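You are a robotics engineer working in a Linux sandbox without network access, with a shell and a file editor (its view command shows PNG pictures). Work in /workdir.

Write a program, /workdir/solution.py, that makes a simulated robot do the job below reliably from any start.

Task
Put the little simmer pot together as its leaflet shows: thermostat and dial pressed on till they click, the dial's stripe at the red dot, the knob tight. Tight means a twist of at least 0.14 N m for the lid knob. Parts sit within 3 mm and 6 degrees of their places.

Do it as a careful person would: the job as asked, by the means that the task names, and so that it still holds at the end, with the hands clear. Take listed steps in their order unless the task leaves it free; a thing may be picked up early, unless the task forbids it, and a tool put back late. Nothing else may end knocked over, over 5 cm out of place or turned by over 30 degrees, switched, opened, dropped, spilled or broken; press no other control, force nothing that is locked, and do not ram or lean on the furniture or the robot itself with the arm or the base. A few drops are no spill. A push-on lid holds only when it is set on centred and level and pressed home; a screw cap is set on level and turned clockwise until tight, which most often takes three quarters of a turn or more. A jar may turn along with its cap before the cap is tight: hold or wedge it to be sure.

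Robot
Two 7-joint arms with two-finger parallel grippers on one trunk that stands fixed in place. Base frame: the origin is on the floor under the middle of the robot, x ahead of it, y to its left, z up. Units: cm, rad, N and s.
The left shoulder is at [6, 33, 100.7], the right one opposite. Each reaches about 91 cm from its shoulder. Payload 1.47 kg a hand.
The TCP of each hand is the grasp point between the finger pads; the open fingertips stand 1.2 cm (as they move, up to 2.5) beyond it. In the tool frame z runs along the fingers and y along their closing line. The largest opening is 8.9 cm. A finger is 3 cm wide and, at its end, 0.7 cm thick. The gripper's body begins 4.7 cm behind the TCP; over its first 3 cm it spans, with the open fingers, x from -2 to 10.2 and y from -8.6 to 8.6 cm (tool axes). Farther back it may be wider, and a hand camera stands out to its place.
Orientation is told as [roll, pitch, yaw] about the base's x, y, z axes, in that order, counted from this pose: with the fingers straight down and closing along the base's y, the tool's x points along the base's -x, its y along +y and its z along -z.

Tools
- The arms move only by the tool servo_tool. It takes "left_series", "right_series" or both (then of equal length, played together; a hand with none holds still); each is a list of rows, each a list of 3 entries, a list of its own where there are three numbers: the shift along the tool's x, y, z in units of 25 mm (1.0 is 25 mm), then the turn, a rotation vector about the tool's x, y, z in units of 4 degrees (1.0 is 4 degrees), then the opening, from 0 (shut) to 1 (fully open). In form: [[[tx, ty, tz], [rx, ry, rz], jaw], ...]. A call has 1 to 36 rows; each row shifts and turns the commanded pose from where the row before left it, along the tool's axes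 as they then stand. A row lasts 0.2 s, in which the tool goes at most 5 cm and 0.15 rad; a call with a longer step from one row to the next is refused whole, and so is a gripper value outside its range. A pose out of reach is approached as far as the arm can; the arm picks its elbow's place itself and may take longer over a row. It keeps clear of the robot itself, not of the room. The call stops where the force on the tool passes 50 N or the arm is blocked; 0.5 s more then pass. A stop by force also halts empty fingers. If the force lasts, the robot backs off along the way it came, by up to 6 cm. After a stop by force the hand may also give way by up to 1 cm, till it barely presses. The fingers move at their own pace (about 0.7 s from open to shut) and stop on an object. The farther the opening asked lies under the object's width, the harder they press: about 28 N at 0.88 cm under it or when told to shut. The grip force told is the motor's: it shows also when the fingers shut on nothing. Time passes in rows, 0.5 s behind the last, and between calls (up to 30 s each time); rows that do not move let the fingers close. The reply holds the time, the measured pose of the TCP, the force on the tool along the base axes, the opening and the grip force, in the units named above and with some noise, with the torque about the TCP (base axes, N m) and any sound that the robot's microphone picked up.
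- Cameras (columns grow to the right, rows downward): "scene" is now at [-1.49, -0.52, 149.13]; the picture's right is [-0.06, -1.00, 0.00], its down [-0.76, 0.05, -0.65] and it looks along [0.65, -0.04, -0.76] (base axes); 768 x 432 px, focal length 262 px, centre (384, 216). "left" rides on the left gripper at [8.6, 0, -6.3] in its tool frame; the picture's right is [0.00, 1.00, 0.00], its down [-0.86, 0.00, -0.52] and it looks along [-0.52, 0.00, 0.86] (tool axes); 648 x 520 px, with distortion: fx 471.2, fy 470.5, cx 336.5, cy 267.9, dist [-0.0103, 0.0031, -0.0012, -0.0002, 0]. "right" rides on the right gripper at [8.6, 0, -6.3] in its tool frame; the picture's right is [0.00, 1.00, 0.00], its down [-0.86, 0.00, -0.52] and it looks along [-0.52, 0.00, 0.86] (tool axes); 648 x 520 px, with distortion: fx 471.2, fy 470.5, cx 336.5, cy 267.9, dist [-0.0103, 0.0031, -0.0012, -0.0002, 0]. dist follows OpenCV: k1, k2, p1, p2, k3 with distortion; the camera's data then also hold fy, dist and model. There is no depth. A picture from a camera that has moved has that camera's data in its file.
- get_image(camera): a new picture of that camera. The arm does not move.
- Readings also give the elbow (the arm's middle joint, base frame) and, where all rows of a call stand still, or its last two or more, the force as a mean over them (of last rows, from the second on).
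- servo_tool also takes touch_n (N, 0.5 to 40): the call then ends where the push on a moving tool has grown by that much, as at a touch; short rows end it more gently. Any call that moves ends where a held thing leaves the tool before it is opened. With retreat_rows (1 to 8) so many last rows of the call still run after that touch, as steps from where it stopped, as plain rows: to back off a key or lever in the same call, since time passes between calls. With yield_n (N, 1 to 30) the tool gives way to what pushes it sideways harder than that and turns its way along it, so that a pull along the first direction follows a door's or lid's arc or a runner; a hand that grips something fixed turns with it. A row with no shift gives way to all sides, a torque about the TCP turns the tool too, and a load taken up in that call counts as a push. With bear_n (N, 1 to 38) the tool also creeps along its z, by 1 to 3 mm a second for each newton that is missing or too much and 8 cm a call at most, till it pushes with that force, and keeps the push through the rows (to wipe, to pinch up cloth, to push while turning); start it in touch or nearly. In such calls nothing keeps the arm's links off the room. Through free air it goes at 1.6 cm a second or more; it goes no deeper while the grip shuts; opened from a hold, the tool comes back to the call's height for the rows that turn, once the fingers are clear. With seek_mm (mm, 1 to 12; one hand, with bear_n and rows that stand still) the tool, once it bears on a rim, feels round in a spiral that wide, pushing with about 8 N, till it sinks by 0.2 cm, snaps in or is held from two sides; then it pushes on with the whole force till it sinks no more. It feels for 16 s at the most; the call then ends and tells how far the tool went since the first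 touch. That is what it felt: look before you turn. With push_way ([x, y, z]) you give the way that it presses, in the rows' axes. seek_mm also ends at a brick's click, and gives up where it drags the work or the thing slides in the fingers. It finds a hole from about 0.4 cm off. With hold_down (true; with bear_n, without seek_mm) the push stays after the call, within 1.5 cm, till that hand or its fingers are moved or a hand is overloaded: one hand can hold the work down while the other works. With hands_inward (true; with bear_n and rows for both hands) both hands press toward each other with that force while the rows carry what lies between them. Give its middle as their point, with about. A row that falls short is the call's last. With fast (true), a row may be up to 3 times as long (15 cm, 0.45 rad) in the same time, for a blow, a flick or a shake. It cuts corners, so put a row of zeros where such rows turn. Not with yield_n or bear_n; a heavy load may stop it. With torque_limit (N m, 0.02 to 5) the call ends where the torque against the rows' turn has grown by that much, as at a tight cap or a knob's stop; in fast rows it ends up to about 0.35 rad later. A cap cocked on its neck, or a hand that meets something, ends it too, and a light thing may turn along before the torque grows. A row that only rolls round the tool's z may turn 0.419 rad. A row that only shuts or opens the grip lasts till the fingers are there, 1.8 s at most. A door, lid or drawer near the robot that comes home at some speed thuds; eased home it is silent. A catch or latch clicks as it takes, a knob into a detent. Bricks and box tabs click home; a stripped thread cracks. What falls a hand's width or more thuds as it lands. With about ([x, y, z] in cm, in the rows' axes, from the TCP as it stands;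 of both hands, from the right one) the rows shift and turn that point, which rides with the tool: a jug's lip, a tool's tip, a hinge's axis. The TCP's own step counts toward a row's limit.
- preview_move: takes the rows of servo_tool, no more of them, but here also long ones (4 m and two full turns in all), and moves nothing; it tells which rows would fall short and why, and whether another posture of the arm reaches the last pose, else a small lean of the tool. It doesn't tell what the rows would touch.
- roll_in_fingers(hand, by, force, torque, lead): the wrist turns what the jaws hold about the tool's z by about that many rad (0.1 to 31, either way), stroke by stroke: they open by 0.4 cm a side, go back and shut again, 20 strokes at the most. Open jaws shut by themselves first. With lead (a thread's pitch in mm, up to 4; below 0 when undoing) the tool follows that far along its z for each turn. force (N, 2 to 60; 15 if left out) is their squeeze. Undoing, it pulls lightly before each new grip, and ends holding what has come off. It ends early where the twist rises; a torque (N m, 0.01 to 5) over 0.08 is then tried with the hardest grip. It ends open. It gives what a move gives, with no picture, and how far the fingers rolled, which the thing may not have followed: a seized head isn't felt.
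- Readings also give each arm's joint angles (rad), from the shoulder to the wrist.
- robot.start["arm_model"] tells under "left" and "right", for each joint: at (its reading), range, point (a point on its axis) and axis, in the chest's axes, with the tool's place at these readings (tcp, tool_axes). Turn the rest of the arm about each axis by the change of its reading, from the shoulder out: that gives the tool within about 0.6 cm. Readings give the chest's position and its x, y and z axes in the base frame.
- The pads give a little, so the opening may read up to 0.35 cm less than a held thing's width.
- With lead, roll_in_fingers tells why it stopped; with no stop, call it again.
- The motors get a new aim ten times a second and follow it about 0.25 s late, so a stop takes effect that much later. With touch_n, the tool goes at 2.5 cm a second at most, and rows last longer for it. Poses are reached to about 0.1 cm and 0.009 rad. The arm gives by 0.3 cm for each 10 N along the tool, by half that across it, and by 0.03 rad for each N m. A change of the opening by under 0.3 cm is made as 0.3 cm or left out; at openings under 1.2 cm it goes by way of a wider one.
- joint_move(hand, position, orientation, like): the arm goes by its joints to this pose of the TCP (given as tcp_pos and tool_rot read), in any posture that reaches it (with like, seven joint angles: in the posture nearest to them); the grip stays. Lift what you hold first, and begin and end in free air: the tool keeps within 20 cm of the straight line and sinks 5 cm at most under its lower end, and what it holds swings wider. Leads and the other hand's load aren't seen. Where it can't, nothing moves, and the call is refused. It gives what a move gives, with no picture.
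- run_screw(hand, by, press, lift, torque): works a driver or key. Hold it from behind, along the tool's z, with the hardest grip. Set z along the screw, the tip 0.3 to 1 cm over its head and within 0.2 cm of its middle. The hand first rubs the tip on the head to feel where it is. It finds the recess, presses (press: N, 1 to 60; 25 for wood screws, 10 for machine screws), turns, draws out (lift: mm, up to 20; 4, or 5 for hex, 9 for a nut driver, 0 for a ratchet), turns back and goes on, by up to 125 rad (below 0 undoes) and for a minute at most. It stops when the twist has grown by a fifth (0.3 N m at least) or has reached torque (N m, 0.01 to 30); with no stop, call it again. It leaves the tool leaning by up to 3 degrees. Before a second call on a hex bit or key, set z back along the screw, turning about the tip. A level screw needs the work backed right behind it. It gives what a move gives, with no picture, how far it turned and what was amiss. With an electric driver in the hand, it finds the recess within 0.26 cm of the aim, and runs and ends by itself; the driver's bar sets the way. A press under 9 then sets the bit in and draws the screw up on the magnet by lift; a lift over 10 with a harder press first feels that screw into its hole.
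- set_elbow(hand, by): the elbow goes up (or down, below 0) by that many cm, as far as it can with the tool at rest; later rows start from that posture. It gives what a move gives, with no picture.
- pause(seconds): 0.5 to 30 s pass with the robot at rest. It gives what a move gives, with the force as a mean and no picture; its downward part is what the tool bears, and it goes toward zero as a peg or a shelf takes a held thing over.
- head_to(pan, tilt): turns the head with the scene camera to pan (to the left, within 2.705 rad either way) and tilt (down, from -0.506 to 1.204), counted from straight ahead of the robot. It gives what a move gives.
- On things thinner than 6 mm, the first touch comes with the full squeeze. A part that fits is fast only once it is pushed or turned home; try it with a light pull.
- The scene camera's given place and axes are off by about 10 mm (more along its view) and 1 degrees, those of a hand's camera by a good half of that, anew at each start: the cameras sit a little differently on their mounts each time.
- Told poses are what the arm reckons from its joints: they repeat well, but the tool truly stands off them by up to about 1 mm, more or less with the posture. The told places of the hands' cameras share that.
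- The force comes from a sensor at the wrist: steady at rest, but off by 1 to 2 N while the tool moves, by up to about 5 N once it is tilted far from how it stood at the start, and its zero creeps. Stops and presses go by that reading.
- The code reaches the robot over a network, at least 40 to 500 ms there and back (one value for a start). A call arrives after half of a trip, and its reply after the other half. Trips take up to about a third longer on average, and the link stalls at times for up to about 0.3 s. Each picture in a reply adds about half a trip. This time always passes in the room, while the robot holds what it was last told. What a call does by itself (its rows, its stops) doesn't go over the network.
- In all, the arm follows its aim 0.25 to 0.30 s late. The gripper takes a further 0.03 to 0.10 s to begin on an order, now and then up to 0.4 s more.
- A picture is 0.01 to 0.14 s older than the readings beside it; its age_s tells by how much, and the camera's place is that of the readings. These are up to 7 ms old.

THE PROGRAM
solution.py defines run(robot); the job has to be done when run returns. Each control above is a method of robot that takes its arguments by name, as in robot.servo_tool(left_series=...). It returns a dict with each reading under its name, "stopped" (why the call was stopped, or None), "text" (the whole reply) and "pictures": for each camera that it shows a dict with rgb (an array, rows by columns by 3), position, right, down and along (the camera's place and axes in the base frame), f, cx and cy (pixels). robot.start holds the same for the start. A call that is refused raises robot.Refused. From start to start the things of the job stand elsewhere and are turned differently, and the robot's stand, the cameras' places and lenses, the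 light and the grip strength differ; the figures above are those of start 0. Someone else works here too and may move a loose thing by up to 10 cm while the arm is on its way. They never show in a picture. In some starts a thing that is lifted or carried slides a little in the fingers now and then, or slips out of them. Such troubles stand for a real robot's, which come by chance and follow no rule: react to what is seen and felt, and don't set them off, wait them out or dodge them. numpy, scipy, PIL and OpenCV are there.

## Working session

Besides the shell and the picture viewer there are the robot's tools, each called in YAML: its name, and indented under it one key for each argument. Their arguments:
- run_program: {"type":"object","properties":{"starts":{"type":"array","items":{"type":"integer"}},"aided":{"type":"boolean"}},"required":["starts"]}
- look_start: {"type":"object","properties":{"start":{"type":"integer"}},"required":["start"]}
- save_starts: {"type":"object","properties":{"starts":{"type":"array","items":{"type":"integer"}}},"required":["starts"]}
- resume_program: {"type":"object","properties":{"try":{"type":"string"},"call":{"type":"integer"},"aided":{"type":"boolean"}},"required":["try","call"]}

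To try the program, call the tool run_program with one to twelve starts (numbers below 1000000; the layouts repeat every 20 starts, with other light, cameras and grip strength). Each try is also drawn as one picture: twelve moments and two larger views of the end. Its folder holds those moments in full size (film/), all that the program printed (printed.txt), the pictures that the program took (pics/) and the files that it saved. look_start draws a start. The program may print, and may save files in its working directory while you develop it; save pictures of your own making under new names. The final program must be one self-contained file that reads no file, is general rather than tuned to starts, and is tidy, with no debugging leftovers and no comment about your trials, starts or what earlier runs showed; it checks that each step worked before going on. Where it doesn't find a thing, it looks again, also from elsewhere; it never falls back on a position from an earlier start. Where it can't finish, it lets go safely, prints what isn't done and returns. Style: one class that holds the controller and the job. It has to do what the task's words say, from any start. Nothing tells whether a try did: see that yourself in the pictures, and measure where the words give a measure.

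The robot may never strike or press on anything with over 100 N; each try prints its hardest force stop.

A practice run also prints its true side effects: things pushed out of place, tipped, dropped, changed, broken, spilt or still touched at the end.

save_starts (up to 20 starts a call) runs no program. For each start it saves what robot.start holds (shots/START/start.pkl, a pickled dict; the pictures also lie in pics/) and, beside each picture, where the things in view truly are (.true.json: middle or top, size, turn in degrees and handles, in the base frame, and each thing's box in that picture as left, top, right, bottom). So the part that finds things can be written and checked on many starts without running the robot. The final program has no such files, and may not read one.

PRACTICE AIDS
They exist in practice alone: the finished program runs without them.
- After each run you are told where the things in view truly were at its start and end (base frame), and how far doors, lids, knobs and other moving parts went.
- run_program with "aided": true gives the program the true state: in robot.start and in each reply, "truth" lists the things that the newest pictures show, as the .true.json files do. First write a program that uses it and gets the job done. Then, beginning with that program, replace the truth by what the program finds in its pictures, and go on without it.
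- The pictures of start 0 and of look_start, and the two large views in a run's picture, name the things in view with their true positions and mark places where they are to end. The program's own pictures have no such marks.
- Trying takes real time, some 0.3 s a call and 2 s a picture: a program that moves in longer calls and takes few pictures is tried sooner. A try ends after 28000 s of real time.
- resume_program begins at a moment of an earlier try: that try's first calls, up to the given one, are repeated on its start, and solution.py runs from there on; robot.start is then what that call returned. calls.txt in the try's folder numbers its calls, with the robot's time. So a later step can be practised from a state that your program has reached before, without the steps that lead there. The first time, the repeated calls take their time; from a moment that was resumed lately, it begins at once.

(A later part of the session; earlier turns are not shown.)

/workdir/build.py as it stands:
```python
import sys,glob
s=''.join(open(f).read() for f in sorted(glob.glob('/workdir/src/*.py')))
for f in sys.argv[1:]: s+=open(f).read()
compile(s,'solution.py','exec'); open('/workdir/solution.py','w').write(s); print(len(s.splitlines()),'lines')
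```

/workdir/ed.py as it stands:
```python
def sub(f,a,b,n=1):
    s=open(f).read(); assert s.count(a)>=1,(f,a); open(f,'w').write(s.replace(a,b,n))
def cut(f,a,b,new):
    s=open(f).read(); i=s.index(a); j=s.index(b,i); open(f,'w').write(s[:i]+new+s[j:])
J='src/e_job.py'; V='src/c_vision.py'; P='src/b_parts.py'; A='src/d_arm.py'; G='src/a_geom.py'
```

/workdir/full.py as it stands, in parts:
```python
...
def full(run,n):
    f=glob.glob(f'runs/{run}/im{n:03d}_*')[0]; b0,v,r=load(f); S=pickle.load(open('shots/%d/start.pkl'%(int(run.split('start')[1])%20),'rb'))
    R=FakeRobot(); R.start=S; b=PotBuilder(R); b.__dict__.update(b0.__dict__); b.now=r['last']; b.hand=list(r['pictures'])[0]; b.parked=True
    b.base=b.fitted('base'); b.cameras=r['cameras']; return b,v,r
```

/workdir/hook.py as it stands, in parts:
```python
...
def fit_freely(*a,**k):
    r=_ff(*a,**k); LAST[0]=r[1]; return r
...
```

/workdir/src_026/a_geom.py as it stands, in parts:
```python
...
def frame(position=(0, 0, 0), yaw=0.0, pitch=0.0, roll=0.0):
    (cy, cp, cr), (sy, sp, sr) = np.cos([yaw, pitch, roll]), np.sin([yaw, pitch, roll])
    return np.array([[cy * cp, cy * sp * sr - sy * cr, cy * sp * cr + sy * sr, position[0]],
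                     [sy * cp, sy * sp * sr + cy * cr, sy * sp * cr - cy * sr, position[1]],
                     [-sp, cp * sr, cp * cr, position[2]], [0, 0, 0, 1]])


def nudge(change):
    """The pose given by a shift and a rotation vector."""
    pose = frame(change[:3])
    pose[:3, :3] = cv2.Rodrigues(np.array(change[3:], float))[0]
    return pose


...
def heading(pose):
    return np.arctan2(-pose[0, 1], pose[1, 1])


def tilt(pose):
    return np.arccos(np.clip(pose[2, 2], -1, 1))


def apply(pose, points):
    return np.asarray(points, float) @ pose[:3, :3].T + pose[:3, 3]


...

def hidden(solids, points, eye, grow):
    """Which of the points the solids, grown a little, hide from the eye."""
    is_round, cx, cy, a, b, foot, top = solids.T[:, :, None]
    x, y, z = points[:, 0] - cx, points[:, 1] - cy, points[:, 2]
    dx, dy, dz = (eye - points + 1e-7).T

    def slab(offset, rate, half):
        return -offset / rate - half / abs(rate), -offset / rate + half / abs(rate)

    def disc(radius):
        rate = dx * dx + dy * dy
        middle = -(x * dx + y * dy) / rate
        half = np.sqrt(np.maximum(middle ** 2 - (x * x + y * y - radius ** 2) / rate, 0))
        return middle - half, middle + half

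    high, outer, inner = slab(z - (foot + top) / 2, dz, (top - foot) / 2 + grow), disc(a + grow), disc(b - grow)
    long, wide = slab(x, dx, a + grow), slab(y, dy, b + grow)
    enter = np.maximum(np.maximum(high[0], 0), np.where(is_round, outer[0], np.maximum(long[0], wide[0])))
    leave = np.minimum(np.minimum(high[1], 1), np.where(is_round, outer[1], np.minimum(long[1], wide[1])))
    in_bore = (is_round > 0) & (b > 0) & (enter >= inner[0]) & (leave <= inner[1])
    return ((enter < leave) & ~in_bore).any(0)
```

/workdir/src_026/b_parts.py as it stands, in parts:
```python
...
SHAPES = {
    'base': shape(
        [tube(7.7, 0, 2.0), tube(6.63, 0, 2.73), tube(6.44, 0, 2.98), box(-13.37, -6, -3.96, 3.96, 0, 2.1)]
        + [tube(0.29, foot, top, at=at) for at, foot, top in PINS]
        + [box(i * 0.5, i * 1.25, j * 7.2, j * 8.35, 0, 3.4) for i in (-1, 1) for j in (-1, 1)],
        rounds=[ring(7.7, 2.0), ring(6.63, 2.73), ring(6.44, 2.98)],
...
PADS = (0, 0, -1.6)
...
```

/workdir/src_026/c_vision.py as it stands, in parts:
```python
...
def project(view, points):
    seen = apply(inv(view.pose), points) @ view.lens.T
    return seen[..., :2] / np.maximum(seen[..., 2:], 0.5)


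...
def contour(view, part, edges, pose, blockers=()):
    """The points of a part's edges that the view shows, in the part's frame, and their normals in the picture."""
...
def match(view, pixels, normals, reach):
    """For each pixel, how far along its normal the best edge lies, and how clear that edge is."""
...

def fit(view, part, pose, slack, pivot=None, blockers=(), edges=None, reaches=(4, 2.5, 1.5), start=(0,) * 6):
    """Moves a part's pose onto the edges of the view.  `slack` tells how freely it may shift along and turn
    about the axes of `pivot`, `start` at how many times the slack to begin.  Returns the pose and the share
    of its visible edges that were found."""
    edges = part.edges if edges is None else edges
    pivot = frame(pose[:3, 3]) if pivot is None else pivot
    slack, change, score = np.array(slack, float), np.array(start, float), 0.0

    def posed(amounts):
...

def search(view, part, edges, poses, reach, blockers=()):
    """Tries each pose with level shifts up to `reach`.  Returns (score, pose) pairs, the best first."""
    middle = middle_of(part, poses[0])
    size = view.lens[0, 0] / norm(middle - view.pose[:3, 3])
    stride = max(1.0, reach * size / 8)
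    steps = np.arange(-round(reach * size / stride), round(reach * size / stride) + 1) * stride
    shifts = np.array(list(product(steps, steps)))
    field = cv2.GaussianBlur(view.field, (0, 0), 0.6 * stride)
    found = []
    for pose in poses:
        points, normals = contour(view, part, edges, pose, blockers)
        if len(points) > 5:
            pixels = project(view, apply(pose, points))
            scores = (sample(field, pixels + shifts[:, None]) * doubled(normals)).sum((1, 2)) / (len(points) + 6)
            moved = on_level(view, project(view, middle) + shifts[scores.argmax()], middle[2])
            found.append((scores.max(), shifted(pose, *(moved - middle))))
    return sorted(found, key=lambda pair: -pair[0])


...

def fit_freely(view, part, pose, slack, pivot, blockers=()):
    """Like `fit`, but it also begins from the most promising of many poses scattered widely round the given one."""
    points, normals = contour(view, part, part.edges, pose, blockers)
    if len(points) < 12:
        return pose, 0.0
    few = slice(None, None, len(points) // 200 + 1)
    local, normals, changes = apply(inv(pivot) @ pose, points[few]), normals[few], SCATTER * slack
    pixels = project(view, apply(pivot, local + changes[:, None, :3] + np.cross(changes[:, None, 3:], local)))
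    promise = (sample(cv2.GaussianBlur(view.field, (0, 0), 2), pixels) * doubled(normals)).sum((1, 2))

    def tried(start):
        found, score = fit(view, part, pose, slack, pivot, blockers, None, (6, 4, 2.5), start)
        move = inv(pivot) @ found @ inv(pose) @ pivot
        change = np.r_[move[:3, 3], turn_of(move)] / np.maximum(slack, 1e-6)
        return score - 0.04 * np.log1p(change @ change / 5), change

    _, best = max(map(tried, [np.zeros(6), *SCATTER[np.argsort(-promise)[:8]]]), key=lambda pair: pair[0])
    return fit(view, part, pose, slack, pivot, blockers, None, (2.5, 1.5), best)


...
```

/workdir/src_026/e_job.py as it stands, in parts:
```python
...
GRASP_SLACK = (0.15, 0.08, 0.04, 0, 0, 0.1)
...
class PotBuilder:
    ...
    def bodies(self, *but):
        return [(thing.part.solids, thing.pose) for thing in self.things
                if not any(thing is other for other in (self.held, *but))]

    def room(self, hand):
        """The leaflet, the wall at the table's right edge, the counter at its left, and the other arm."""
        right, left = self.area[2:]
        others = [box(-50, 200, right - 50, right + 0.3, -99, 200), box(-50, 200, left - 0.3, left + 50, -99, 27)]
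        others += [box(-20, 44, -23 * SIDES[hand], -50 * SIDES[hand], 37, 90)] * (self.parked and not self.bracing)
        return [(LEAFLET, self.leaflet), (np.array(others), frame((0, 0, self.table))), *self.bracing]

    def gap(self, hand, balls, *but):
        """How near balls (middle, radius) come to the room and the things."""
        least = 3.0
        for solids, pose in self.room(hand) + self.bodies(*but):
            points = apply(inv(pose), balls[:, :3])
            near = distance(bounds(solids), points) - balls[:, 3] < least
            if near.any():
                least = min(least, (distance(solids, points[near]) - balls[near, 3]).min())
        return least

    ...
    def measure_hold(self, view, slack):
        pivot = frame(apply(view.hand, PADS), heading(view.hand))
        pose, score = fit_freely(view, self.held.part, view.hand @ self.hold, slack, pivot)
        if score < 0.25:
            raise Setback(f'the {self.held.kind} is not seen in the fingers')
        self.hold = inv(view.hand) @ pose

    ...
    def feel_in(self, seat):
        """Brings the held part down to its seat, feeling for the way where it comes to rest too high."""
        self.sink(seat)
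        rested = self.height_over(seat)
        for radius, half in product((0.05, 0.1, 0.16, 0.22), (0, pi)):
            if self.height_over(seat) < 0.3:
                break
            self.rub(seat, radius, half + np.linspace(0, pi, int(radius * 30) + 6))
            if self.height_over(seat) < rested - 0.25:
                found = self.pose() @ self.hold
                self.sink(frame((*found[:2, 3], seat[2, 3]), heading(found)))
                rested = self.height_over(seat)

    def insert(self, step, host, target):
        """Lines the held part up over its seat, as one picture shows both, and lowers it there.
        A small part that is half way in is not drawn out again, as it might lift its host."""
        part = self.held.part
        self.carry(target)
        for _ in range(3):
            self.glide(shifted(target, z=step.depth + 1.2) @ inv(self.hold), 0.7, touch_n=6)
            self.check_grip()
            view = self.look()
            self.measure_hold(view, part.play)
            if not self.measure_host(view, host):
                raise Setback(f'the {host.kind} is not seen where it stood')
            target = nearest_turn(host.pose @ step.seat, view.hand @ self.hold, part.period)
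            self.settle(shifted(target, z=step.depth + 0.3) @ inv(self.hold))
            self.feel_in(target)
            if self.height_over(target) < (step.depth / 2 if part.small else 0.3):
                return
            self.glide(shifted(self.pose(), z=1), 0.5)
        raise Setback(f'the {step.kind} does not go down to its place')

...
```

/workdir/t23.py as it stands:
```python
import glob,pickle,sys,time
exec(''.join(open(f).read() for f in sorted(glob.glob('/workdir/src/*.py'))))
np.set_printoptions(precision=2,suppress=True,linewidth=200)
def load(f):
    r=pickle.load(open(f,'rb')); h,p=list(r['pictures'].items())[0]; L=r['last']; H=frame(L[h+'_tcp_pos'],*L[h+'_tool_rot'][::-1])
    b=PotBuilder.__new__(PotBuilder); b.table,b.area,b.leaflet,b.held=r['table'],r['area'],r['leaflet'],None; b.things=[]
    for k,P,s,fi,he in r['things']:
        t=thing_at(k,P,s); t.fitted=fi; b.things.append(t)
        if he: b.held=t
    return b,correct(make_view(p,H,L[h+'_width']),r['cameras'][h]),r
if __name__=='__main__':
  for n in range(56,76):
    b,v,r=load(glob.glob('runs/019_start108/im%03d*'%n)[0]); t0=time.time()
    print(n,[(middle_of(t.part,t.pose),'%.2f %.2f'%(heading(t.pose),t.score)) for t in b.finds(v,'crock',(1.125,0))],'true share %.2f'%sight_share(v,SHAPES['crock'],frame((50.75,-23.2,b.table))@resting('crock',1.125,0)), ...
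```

```bash
cd /workdir && cat > e1.py <<'EOF'
from ed import *
cut(V,'def fit(view','def search(','''def fit(view, part, pose, slack, pivot=None, blockers=(), edges=None, reaches=(4, 2.5, 1.5), start=(0,) * 6, swell=0):
    """Moves a part's pose onto the edges of the view.  `slack` tells how freely it may shift along and turn
    about the axes of `pivot`, `start` at how many times the slack to begin, `swell` by what share it may look
    larger or smaller than it is.  Returns the pose and the share of its visible edges that were found."""
    edges = part.edges if edges is None else edges
    pivot = frame(pose[:3, 3]) if pivot is None else pivot
    slack, change, score = np.array(slack, float), np.r_[start, 0.0], 0.0

    def posed(amounts):
        swollen = np.diag([1 + swell * amounts[6]] * 3 + [1])
        swollen[2, 3] = -swell * amounts[6] * part.height / 2
        return pivot @ nudge(amounts[:6] * slack) @ inv(pivot) @ pose @ swollen

    for reach in reaches:
        points, normals = contour(view, part, edges, posed(change), blockers)
        if len(points) < 12:
            return pose, 0.0

        def across(amounts):
            return (project(view, apply(posed(amounts), points)) * normals).sum(1)

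        offsets, clear = match(view, project(view, apply(posed(change), points)), normals, reach)
        here = across(change)
        slopes = np.array([across(change + step) - here for step in 0.01 * np.eye(7)]).T / 0.01
        step, miss = np.zeros(7), offsets
        for scale in (reach, reach / 2, reach / 3, reach / 3):
            weighted = slopes.T * clear / (1 + (miss / scale) ** 2) ** 2 / 2
            pull = np.diag(1 / (1 + (change + step) ** 2))
            step = np.linalg.solve(weighted @ slopes + pull, weighted @ offsets - pull @ change)
            miss = offsets - slopes @ step
        change = change + step
        score = np.mean(clear * np.exp(-(miss / 1.3) ** 2))
    return posed(np.r_[change[:6], 0]), score


''')
sub(V,'def fit_freely(view, part, pose, slack, pivot, blockers=()):','def fit_freely(view, part, pose, slack, pivot, blockers=(), swell=0):')
sub(V,'None, (6, 4, 2.5), start)','None, (6, 4, 2.5), start, swell)')
sub(V,'None, (2.5, 1.5), best)','None, (2.5, 2.5, 1.5), best, swell)')
sub(J,'''        pivot = frame(apply(view.hand, PADS), heading(view.hand))
        pose, score = fit_freely(view, self.held.part, view.hand @ self.hold, slack, pivot)
''','''        """Sees how the held thing sits in the fingers.  A small part's size in the picture tells too little of
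        its distance to go by."""
        part, pivot = self.held.part, frame(apply(view.hand, PADS), heading(view.hand))
        pose, score = fit_freely(view, part, view.hand @ self.hold, slack, pivot, swell=0.03 * part.small)
''')
# grounded solids
sub(G,'''def hidden(''','''def grounded(solids):
    """The solids together with all the space under them."""
    return np.c_[solids[:, :5], np.full(len(solids), -20), solids[:, 6]]


def hidden(''')
sub(J,'''        """How near balls (middle, radius) come to the room and the things."""
        least = 3.0
        for solids, pose in self.room(hand) + self.bodies(*but):
''','''        """How near balls (middle, radius) come to the room and the things, or to being under an upright thing."""
        least = 3.0
        things = [(grounded(solids) if tilt(pose) < 0.3 else solids, pose) for solids, pose in self.bodies(*but)]
        for solids, pose in self.room(hand) + things:
''')
sub(J,'(step.depth / 2 if part.small else 0.3)','(min(step.depth / 2, 1) if part.small else 0.3)')
sub(J,'product((0.05, 0.1, 0.16, 0.22), (0, pi))','product((0.05, 0.1, 0.16, 0.22, 0.3), (0, pi))')
EOF
python3 e1.py && python3 build.py && cat > t36.py <<'EOF'
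# aided truth: error of the held part against its host along the hand's x, old and new fit; also on-top heights
from t23 import *
import re,collections
exec(open('hook.py').read().split('def six')[0])
out=collections.defaultdict(list)
for run in sorted(glob.glob('runs/01[5-8]_*')):
    L=re.findall(r'im (\d+) hold (\w+)',open(run+'/printed.txt').read())
    for (n,k),(n2,k2) in zip(L,L[1:]):
        if k!=k2 or int(n2)!=int(n)+1 or not SHAPES[k].small: continue
        try: b,v,r=load(glob.glob(run+'/im%03d_*'%int(n))[0]); b2,v2,r2=load(glob.glob(run+'/im%03d_*'%int(n2))[0])
        except Exception as e: continue
        part=SHAPES[k]; h0=r['hold']
        if not r2['truth'] or tilt(v.hand@h0)>0.2 or (v.hand@h0)[2,3]>b.table+0.3: continue
        T=[p for kk,p in map(tpose,r2['truth']) if kk==k]
        if not T: continue
        piv=lambda v: frame(apply(v.hand,PADS),heading(v.hand)); row=[]
        for sw in (0,0.03):
            p,s=fit_freely(v,part,v.hand@h0,GRASP_SLACK,piv(v),swell=sw); p2,s2=fit_freely(v2,part,v2.hand@inv(v.hand)@p,part.play,piv(v2),swell=sw)
            t=min(T,key=lambda q:norm((q-p2)[:3,3])); row+=[*(frame(yaw=-heading(v2.hand))@(p2-t))[:3,3],s2]
        if abs(np.array(row)).max()<1: out[k].append(row)
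for k,a in out.items():
    a=np.array(a); print(k,len(a),'mean',a.mean(0),'std',a.std(0),'max',abs(a).max(0)[[0,2,4,6]],'min score',a.min(0)[[3,7]])
H=collections.defaultdict(list)
for f in glob.glob('runs/019_*/printed.txt')+glob.glob('runs/02[13]_*/printed.txt'):
    low=[]
    for l in open(f).read().splitlines():
        if m:=re.search(r'lowered (\w+) \w+ rel base \[(.*?)\]',l): low.append((m[1],float(m[2].split()[2])))
        if ' inspect ' in l:
            if len(low)>1 and low[0][0]==low[-1][0] and low[0][1]>1: H[low[0][0]].append(round(low[0][1]-low[-1][1],2))
            low=[]
for k,a in H.items(): print(k,sorted(a))
EOF
./py t36.py
```

```text
1770 lines
dial 17 mean [0.08 0.05 0.01 0.49 0.03 0.05 0.05 0.5 ] std [0.07 0.07 0.1  0.12 0.13 0.07 0.07 0.13] max [0.21 0.22 0.25 0.19] min score [0.24 0.24]
thermostat 10 mean [-0.04  0.    0.06  0.74 -0.05  0.    0.07  0.75] std [0.04 0.03 0.06 0.03 0.07 0.03 0.08 0.03] max [0.12 0.15 0.19 0.18] min score [0.7 0.7]
spacer 30 mean [-0.03  0.02  0.04  0.6  -0.04  0.02  0.06  0.62] std [0.08 0.05 0.08 0.07 0.09 0.05 0.09 0.06] max [0.2  0.18 0.24 0.26] min score [0.5  0.53]
handle 20 mean [0.05 0.01 0.05 0.71 0.02 0.01 0.08 0.7 ] std [0.08 0.05 0.08 0.05 0.14 0.05 0.06 0.05] max [0.18 0.26 0.46 0.18] min score [0.59 0.6 ]
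knob 9 mean [ 0.07 -0.    0.07  0.72  0.05  0.    0.12  0.72] std [0.06 0.04 0.12 0.06 0.19 0.04 0.1  0.05] max [0.19 0.36 0.51 0.32] min score [0.6 0.6]
shell [0.43, 0.52, 0.52, 0.58, 0.59, 0.68, 0.69, 0.71, 0.71, 0.74, 0.77, 0.98, 0.98]
handle [1.45, 1.5, 1.54, 1.56, 1.57, 1.57, 1.57, 1.58, 1.58, 1.59, 1.61, 1.61, 1.62, 1.63, 1.63, 1.63]
dial [0.62, 0.73, 0.79, 0.79, 0.79, 0.8, 0.82, 0.82, 0.82, 0.83, 0.83, 0.84, 0.85, 0.85, 0.88, 0.88, 0.89, 0.89, 0.9]
spacer [1.81, 2.16, 2.2, 2.2, 2.21, 2.21, 2.22, 2.23, 2.23, 2.24, 2.24, 2.26, 2.27, 2.3]
plate [0.71]
thermostat [-2.08, -2.07, 0.86, 0.89]
crock [0.45, 0.62]
knob [0.54, 0.58]
lid [0.71]
```

```bash
cd /workdir && wc -l src/*.py && ls
```

```text
  175 src/a_geom.py
  208 src/b_parts.py
  334 src/c_vision.py
  111 src/d_arm.py
  942 src/e_job.py
 1770 total
ba.py
bias.py
build.py
cal7.pkl
chk.py
clean.py
col.py
dev.py
e1.py
ed.py
edges.py
exp1.py
exp2.py
exp3.py
exp_hook.py
f1.txt
f2.txt
fa.py
fake.py
fake2.py
final_026.py
fk.sh
full.py
fuzz.py
gather.py
geo.py
hook.py
hrows.pkl
ik.py
lib0.py
lib1.py
mem.py
mont.py
mounts.pkl
ov.py
pic.py
pics
pk.py
py
rep.py
res.py
rows.pkl
runs
shots
show.sh
solution.py
src
src_017
src_018
src_021
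src_026
start0
t1.py
t10.py
t11.py
t12.py
t13.py
t14.py
t15.py
t16.py
t17.py
t18.py
t19.py
t2.py
t20.py
t21.py
t22.py
t23.py
t24.py
t25.py
t26.py
t27.py
t28.py
t29.py
t3.py
t30.py
t31.py
t32.py
t33.py
t34.py
t35.py
t36.py
t4.py
t5.py
t6.py
t7.py
t8.py
t9.py
therm.pkl
tune.py
undef.py
v
x1.py
```

```bash
cd /workdir && cat src/a_geom.py src/b_parts.py
```

```text
"""Puts the little simmer pot together in the order of its leaflet.

Every part is known by its shape.  The shapes are fitted to the edges in the hand cameras' pictures to
find the parts on the table, in the fingers and on the pot, and they serve to keep the hands clear.
Lengths are in cm, angles in rad, poses are 4 x 4 matrices.  A hand's pose has its origin at the TCP, z
pointing back along the fingers, y along their closing line and x away from the camera.
"""
import re
from contextlib import suppress
from functools import cache, partial
from itertools import product
from types import SimpleNamespace as Record

import cv2
import numpy as np
from numpy import pi
from numpy.linalg import inv, norm
from scipy.optimize import least_squares
from scipy.spatial.transform import Rotation

# ---------------------------------------------------------------------------------------------- poses


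def wrap(angle, period=2 * pi):
    return (angle + period / 2) % period - period / 2


def frame(position=(0, 0, 0), yaw=0.0, pitch=0.0, roll=0.0):
    (cy, cp, cr), (sy, sp, sr) = np.cos([yaw, pitch, roll]), np.sin([yaw, pitch, roll])
    return np.array([[cy * cp, cy * sp * sr - sy * cr, cy * sp * cr + sy * sr, position[0]],
                     [sy * cp, sy * sp * sr + cy * cr, sy * sp * cr - cy * sr, position[1]],
                     [-sp, cp * sr, cp * cr, position[2]], [0, 0, 0, 1]])


def nudge(change):
    """The pose given by a shift and a rotation vector."""
    pose = frame(change[:3])
    pose[:3, :3] = cv2.Rodrigues(np.array(change[3:], float))[0]
    return pose


def shifted(pose, x=0.0, y=0.0, z=0.0):
    return frame((x, y, z)) @ pose


def turn_of(pose):
    return Rotation.from_matrix(pose[:3, :3]).as_rotvec()


def between(a, b, share):
    """The pose that lies a share of the way from a to b."""
    step = inv(a) @ b
    return a @ nudge(share * np.r_[step[:3, 3], turn_of(step)])


def heading(pose):
    return np.arctan2(-pose[0, 1], pose[1, 1])


def tilt(pose):
    return np.arccos(np.clip(pose[2, 2], -1, 1))


def apply(pose, points):
    return np.asarray(points, float) @ pose[:3, :3].T + pose[:3, 3]


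def apart(a, b):
    """The level distance between two poses."""
    return norm(a[:2, 3] - b[:2, 3])


def polar(radius, angle):
    return radius * np.cos(angle), radius * np.sin(angle)


# --------------------------------------------------------------------------------------------- shapes
# A solid is a row: is it round, middle x, y, outer radius or half length, bore or half width, foot, top.
# An edge is a set of rows: point, tangent, outward direction of its rounding, radius of the rounding.


def tube(radius, foot, top, bore=0.0, at=(0, 0)):
    return [1, *at, radius, bore, foot, top]


def box(x0, x1, y0, y1, foot, top):
    return [0, (x0 + x1) / 2, (y0 + y1) / 2, abs(x1 - x0) / 2, abs(y1 - y0) / 2, foot, top]


def ring(radius, z, rounding=0.0, up=1, at=(0, 0)):
    angles = np.linspace(0, 2 * pi, int(np.clip(radius * 42, 12, 96)), endpoint=False)
    out = np.c_[np.cos(angles), np.sin(angles), up + 0 * angles]
    points = out * (radius, radius, 0) + (*at, z) - out * rounding
    return np.c_[points, -out[:, 1], out[:, 0], 0 * angles, out, rounding + 0 * angles]


def line(a, b, rounding=0.0, out=(0, 0, 0)):
    """A straight edge; with a rounding but no outward direction, the two flanks of a rod."""
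    a, b, out = np.array([a, b, out], float)
    count = int(np.clip(norm(b - a) / 0.17, 3, 20))
    points = a + np.outer((np.arange(count) + 0.5) / count, b - a) - out * rounding
    return np.c_[points, np.tile([*(b - a) / norm(b - a), *out, rounding], (count, 1))]


def flanks(radius, foot, top, at=(0, 0)):
    return line((*at, foot), (*at, top), radius)


def box_edges(x0, x1, y0, y1, foot, top, rounding=0.0):
    ends = np.sort([[x0, x1], [y0, y1], [foot, top]])
    edges = []
    for axis, i, j in product(range(3), (-1, 1), (-1, 1)):
        out, along = np.roll([0, i, j], axis), np.eye(3)[axis]
        middle = ends.mean(1) + out * (ends[:, 1] - ends[:, 0]) / 2
        half = along * (np.ptp(ends[axis]) / 2 - rounding)
        edges.append(line(middle - half, middle + half, rounding, out))
    return np.vstack(edges)


def outline_at(x0, x1, y0, y1, z):
    corners = [(x0, y0, z), (x1, y0, z), (x1, y1, z), (x0, y1, z)]
    return np.vstack([line(corners[i - 1], corners[i]) for i in range(4)])


def distance(solids, points):
    """How far each point lies outside the nearest of the solids."""
    is_round, cx, cy, a, b, foot, top = solids.T[:, :, None]
    x, y, z = points[:, 0] - cx, points[:, 1] - cy, points[:, 2]
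    radius = np.hypot(x, y)
    level = np.where(is_round, np.maximum(radius - a, np.where(b > 0, b - radius, -9)),
                     np.maximum(abs(x) - a, abs(y) - b))
    return np.maximum(level, np.maximum(foot - z, z - top)).min(0)


def corners(solids):
    """The corners of a box round each of the solids."""
    return np.array([(x + i * a, y + j * (a if is_round else b), z) for is_round, x, y, a, b, *ends in solids
                     for i, j, z in product((-1, 1), (-1, 1), ends)])


def bounds(solids):
    """One box round all the solids."""
    half = np.c_[solids[:, 3], np.where(solids[:, 0], solids[:, 3], solids[:, 4])]
    (x0, y0), (x1, y1) = (solids[:, 1:3] - half).min(0), (solids[:, 1:3] + half).max(0)
    return np.array([box(x0, x1, y0, y1, solids[:, 5].min(), solids[:, 6].max())])


def grounded(solids):
    """The solids together with all the space under them."""
    return np.c_[solids[:, :5], np.full(len(solids), -20), solids[:, 6]]


def hidden(solids, points, eye, grow):
    """Which of the points the solids, grown a little, hide from the eye."""
    is_round, cx, cy, a, b, foot, top = solids.T[:, :, None]
    x, y, z = points[:, 0] - cx, points[:, 1] - cy, points[:, 2]
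    dx, dy, dz = (eye - points + 1e-7).T

    def slab(offset, rate, half):
        return -offset / rate - half / abs(rate), -offset / rate + half / abs(rate)

    def disc(radius):
        rate = dx * dx + dy * dy
        middle = -(x * dx + y * dy) / rate
        half = np.sqrt(np.maximum(middle ** 2 - (x * x + y * y - radius ** 2) / rate, 0))
        return middle - half, middle + half

    high, outer, inner = slab(z - (foot + top) / 2, dz, (top - foot) / 2 + grow), disc(a + grow), disc(b - grow)
    long, wide = slab(x, dx, a + grow), slab(y, dy, b + grow)
    enter = np.maximum(np.maximum(high[0], 0), np.where(is_round, outer[0], np.maximum(long[0], wide[0])))
    leave = np.minimum(np.minimum(high[1], 1), np.where(is_round, outer[1], np.minimum(long[1], wide[1])))
    in_bore = (is_round > 0) & (b > 0) & (enter >= inner[0]) & (leave <= inner[1])
    return ((enter < leave) & ~in_bore).any(0)


UPRIGHT, ON_SIDE, ON_TOP = (0, 0), (pi / 2, 0), (pi, 0)


def shape(solids, rounds=(), marks=(), period=0.0, rims=(), tint='grey', cap=(), rests=(), lean=0.3,
          play=(0.04, 0.03, 0.2, 0, 0, 0.02), **more):
    """A part.

    rounds: its edges that look alike at any turn;  marks: those that tell its turn, which repeats after `period`
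    rims: the radii of its circles at the height `rim_z`;  least: the share of its edges that has to be found
    tint: its colour, seen round the circle `patch` (radius, z);  cap: a circle on its steel cap
    play: how it tends to shift in the fingers
    rests: the ways (pitch, turn about its own axis) other than upright in which it may come to lie
    lean: how far from such a rest it may be let go and still fall into it
    """
    solids = np.array(solids, float)
    rounds, marks = (np.vstack([np.zeros((0, 10)), *edges]) for edges in (rounds, marks))
    edges = np.vstack([rounds, marks])
    radius = norm(edges[:, :2], axis=1).max()
    return Record(solids=solids, corners=corners(solids), rounds=rounds, marks=marks, edges=edges, period=period,
                  rims=rims, tint=tint, cap=cap, rests=[UPRIGHT, *rests], lean=lean, play=play,
                  height=solids[:, 6].max(), radius=radius, small=radius < 3, **more)


def all_round(width, z, aside=0.0):
    """The grasps of a round part: where the fingertips' middle goes, and how wide the part is there."""
    return [(frame(yaw=yaw) @ frame((0, y, z)), width) for yaw in TURNS for y in {-aside, aside}]


def middle_of(part, pose):
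    return apply(pose, (0, 0, part.height / 2))


TURNS = np.arange(24) * pi / 12
POSTS = [polar(3.6, k * 2 * pi / 3) for k in range(3)]
DIAL_PIN = (-9.7, 0)
PINS = [(at, 3.0, 5.43) for at in POSTS] + [((0, 0), 3.0, 3.99), (DIAL_PIN, 2.1, 3.08)]
PANEL = box_edges(-13.37, -6, -3.96, 3.96, 0, 2.1, 0.47)
SHELL_FITTINGS = [(side * a, side * b, -half, half, foot, top) for side in (-1, 1) for a, b, half, foot, top in (
    (6.8, 8.54, 1.58, 7.5, 7.68), (7.69, 7.99, 1.18, 7.68, 9.45), (6.9, 8.15, 0.44, 0, 1.1))]

SOCKET = np.vstack(4 * [ring(0.34, 0)])
RIM_PLAY = (0.04, 0.04, 0.2, 0.02, 0.04, 0.015)

SHAPES = {
    'base': shape(
        [tube(7.7, 0, 2.0), tube(6.63, 0, 2.73), tube(6.44, 0, 2.98), box(-13.37, -6, -3.96, 3.96, 0, 2.1)]
        + [tube(0.29, foot, top, at=at) for at, foot, top in PINS]
        + [box(i * 0.5, i * 1.25, j * 7.2, j * 8.35, 0, 3.4) for i in (-1, 1) for j in (-1, 1)],
        rounds=[ring(7.7, 2.0), ring(6.63, 2.73), ring(6.44, 2.98)],
        marks=[PANEL[PANEL[:, 8] >= 0], ring(0.25, 2.16, at=(-11.65, 0))]
        + [edge for at, foot, top in PINS for edge in (flanks(0.29, foot + 0.3, top, at), ring(0.29, top, at=at))],
        period=2 * pi, rims=(7.7,), rim_z=2.0, patch=(5, 3), least=0.45),
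    'dial': shape(
        [tube(1.4, 0, 1.53), tube(1.27, 0, 1.8)],
        rounds=[ring(1.4, 1.53), ring(1.27, 1.8), ring(1.4, 0), flanks(1.4, 0.1, 1.53), SOCKET],
        marks=[outline_at(0.1, 1.46, -0.19, 0.19, 1.81)]
        + [line((1.46, y, 0.4), (1.46, y, 1.7)) for y in (-0.19, 0.19)],
        period=2 * pi, rims=(1.36,), rim_z=1.6, tint='orange', patch=(1.2, 0.9), least=0.35,
        grasps=all_round(2.8, 0.45), rests=(ON_SIDE, ON_TOP)),
    'shield': shape(
        [tube(6.11, 0, 1.42, 5.8), tube(6.11, 0, 0.13, 1.1)],
        rounds=[ring(6.11, 1.42), ring(5.8, 1.42), ring(6.11, 0), ring(5.8, 0.13), ring(1.1, 0.13)],
        marks=[ring(0.38, 0.13, at=at) for at in POSTS],
        period=2 * pi / 3, rims=(6.11, 5.8), rim_z=1.42, tint='gold', patch=(2.4, 0.2), least=0.38,
        grasps=all_round(0.4, 0.42, 5.95), play=RIM_PLAY),
    'thermostat': shape(
        [tube(0.99, 0, 2.2), tube(0.89, 0, 2.59)],
        rounds=[ring(0.99, 0), ring(0.99, 2.2), ring(0.89, 2.59), flanks(0.99, 0, 2.2), SOCKET],
        rims=(0.95,), rim_z=2.5, tint='blue', patch=(0.8, 0.3), cap=(0.89, 2.4), least=0.5,
        grasps=all_round(2.0, 0.9), rests=(ON_SIDE, ON_TOP)),
    'spacer': shape(
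        [tube(0.8, 0, 1.8, 0.36)],
        rounds=[ring(0.8, 1.8), ring(0.36, 1.8), ring(0.8, 0), flanks(0.8, 0, 1.8)],
        rims=(0.8, 0.36), rim_z=1.8, patch=(0.58, 1.8), least=0.5,
        grasps=all_round(1.6, 0.5), rests=(ON_SIDE,), lean=0.5),
    'plate': shape(
        [tube(5.6, 0, 2.1, 5.3), tube(5.6, 0, 0.69, 1.13)],
        rounds=[ring(5.6, 2.1), ring(5.3, 2.1), ring(5.6, 0), ring(5.3, 0.69), ring(1.13, 0.69)],
        marks=[ring(0.375, 0.69, at=at) for at in POSTS],
        period=2 * pi / 3, rims=(5.6, 5.3), rim_z=2.1, patch=(2.4, 0.7), least=0.38,
        grasps=all_round(0.4, 0.98, 5.45), play=RIM_PLAY),
    'shell': shape(
        [tube(7.0, 0.2, 10.28, 6.68)] + [box(*size) for size in SHELL_FITTINGS],
        rounds=[ring(7.0, 10.28), ring(6.68, 10.28), ring(7.0, 0.2), ring(6.68, 0.2), flanks(7.0, 0.2, 10.28)],
        marks=[box_edges(*size) for size in SHELL_FITTINGS],
        period=pi, rims=(7.0, 6.68), rim_z=10.28, patch=(6.84, 10.28), least=0.33,
        grasps=all_round(0.4, 8.0, 6.84), play=RIM_PLAY),
    'handle': shape(
        [box(-1.83, -0.45, -1.67, 1.67, 0, 1.98), box(-0.52, 1.78, -2.07, 2.07, 0, 2.0)],
        marks=[box_edges(-1.83, -0.57, -1.67, 1.67, 0, 1.98), box_edges(-0.52, 1.78, -2.07, 2.07, 0, 2.0, 0.52),
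               outline_at(-1.42, -0.98, -1.24, 1.24, 1.98)],
        period=2 * pi, rim_z=1.2, patch=(1.2, 1.5), least=0.55,
        grasps=[(frame((0.63, 0, 0.5), yaw), 4.1) for yaw in (0, pi)]
        + [(frame((0, 0, 0.5), yaw), 3.6) for yaw in (-pi / 2, pi / 2)],
        rests=(ON_SIDE, (pi / 2, pi / 2), (pi / 2, pi))),
    'crock': shape(
        [tube(7.39, 7.3, 7.76, 5.8), tube(6.1, 4, 7.76, 5.5), tube(5.0, 0, 4)],
        rounds=[ring(7.39, 7.76), ring(5.63, 7.98), ring(5.89, 8.16), ring(3.7, 0)],
        rims=(7.39, 5.63), rim_z=7.85, tint='dark', patch=(5.0, 7.9), least=0.38,
        grasps=all_round(2.0, 6.5, 6.43), play=(0.04, 0.05, 0.2, 0.08, 0.04, 0.02), rests=((1.125, 0),)),
    'lid': shape(
        [tube(6.42, 0.6, 0.75), tube(1.1, 2.4, 3.66), tube(0.3, 3.6, 4.8)],
        rounds=[ring(6.42, 0.93), ring(5.2, 0.76), ring(1.1, 3.66)],
        rims=(6.42, 5.2), rim_z=0.85, patch=(5.8, 0.85), least=0.48, grasps=all_round(2.2, 2.55)),
    'knob': shape(
        [tube(1.6, 1.49, 2.47), tube(1.4, 1.49, 2.7), tube(1.05, 0, 1.49)],
        rounds=[ring(1.6, 2.47), ring(1.4, 2.7), ring(1.6, 1.49), ring(1.05, 0), flanks(1.6, 1.49, 2.47),
                flanks(1.05, 0, 1.49), SOCKET],
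        rims=(1.6,), rim_z=2.2, patch=(1.0, 2.6), least=0.5,
        grasps=all_round(3.2, 1.1), rests=(ON_SIDE, (1.22, 0), ON_TOP)),
}
LEAFLET_WIDTH = 42.0
LEAFLET = np.array([box(z / 2 - 1.2, 19, -23.5, 23.5, 0, z + 2) for z in range(0, 25, 2)])


def step(kind, host, seat, depth, *finish):
    """A step of the leaflet: a part goes to a seat on its host, the last `depth` cm straight down."""
    return Record(kind=kind, host=host, seat=seat, depth=depth, finish=finish)


STEPS = [step('dial', 'base', frame((*DIAL_PIN, 2.3), pi), 1.0, 'click', 'point'),
         step('shield', 'base', frame((0, 0, 3.0)), 2.7),
         step('thermostat', 'base', frame((0, 0, 3.1)), 1.2, 'click'),
         *[step('spacer', 'base', frame((*at, 3.17)), 2.5) for at in POSTS],
         step('plate', 'base', frame((0, 0, 4.97)), 0.8),
         step('shell', 'base', frame((0, 0, 2.17), pi / 2), 5.0),
         *[step('handle', 'shell', frame(yaw=yaw) @ frame((9.02, 0, 7.7)), 2.7) for yaw in (0, pi)],
         step('crock', 'shell', frame((0, 0, 3.5)), 7.2),
         step('lid', 'crock', frame((0, 0, 7.3)), 1.0),
         step('knob', 'lid', frame((0, 0, 4.1)), 0.8, 'screw')]
COUNTS = {kind: sum(each.kind == kind for each in STEPS) for kind in SHAPES}
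PADS = (0, 0, -1.6)
SPARE_OPENING = 1.3


def fingertip(width):
    """How far the fingertips stand beyond the TCP at an opening."""
    return np.sqrt(5.5 ** 2 - (width / 2 - 0.9035) ** 2) - 3.004


def hand_solids(width):
    """Finger plates, their backs and links, then body, the box on its back and camera."""
    tip, half = fingertip(width), width / 2
    fingers = [box(-x, x, side * half, side * (half + thick), foot, top) for side in (-1, 1)
               for x, thick, foot, top in ((1.5, 0.7, -tip, 4 - tip), (0.8, 1.3, 0.75 - tip, 3), (1, 2.8, 2.4, 4),
                                           (1, 4.3, 3.7, 7))]
    return np.array(fingers + [box(-3, 3, -4.7, 4.7, 4.6, 14), box(3, 5.3, -2, 2, 7.5, 12),
                               box(-10.2, -3, -1.8, 1.8, 4.7, 9)])


@cache
def hand_points(width):
    """Points all over a hand, closer together on its fingers."""
    points = []
    for _, x, y, a, b, foot, top in hand_solids(width):
        ends = ((x - a, x + a), (y - b, y + b), (foot, top))
        spacing = 0.55 if foot < 2 else 1.6
        points += product(*(np.linspace(low, high, int((high - low) / spacing) + 2) for low, high in ends))
    return np.array(points)


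def overlap(a, b):
    """Whether two things claim the same place on the table."""
    small, large = sorted((a, b), key=lambda thing: thing.part.radius)
    middle = middle_of(small.part, small.pose)
    span = norm(middle[:2] - middle_of(large.part, large.pose)[:2])
    return (span < 0.85 * sum(max(thing.part.rims, default=1.7) for thing in (a, b))
            or distance(large.part.solids, apply(inv(large.pose), [middle]))[0] < 0.3)


@cache
def resting(kind, pitch, turn):
    """The pose of a part that is tipped over by the pitch and touches the table, with its middle over the origin."""
    part, pose = SHAPES[kind], frame(pitch=pitch) @ frame(yaw=turn)
    lowest = apply(pose, part.rounds[:, :3] if len(part.rounds) else part.corners)[:, 2].min() if pitch else 0
    return shifted(pose, -middle_of(part, pose)[0], 0, -lowest)


def rest_of(thing):
    return max(thing.part.rests, key=lambda rest: resting(thing.kind, *rest)[2, :3] @ thing.pose[2, :3])


@cache
def grips_of(kind, rest):
    """The poses, in a part's own frame, in which a hand can take it, each with the part's width there and
    with a cost where the fingertips reach only a little way past its middle."""
    part, lying, tipped = SHAPES[kind], np.eye(4), rest[0] > 0 and SHAPES[kind].small
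    grasps = product(part.grasps, (0, 0.15, 0.3, 0.45, 0.6, 0.75, -0.15, -0.3, -0.45))
    if tipped:
        lying = resting(kind, *rest)
        x, y, _ = apply(lying, part.corners).T
        across = [(frame((x.min() + up, 0, 0.3), yaw), np.ptp(y)) for up in (1.3, 1.6, 2.0) for yaw in (0, pi)]
        others = [(frame((aside, 0, 0.3), yaw), np.ptp(y)) for aside in (-1, -0.4) for yaw in (0, pi)]
        if rest != ON_TOP:
            others += [(frame((0, aside, 0.3), yaw), part.height)
                       for aside in (-0.8, 0, 0.8) for yaw in (-pi / 2, pi / 2)]
        grasps = [*product(across, (-0.6, -0.45, -0.3, -0.15, 0, 0.2, 0.45, 0.7, 0.85, 1)),
                  *product(others, (-0.3, 0, 0.2, 0.45, 0.7))]
    grips, waist = [], np.outer(np.linspace(*part.solids[0, 5:], 7), (0, 0, 1))
    for (place, width), pitch in grasps:
        rise = fingertip(width) * np.cos(pitch) + 1.5 * abs(np.sin(pitch))
        grip = inv(lying) @ place @ frame((1.4 * np.sin(pitch), 0, rise), pitch=pitch)
        x, _, z = apply(inv(grip), waist).T
        depth = np.minimum(z + fingertip(width), 1.5 - abs(x)).max() + 0.4 * (width == part.height) if tipped else 1
        hand = apply(grip, hand_points(round(width + SPARE_OPENING, 1)))
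        if depth > 0.2 and distance(part.solids, hand).min() > 0.15:
            grips.append((grip, width, 3 * max(0.6 - depth, 0)))
    return grips
```

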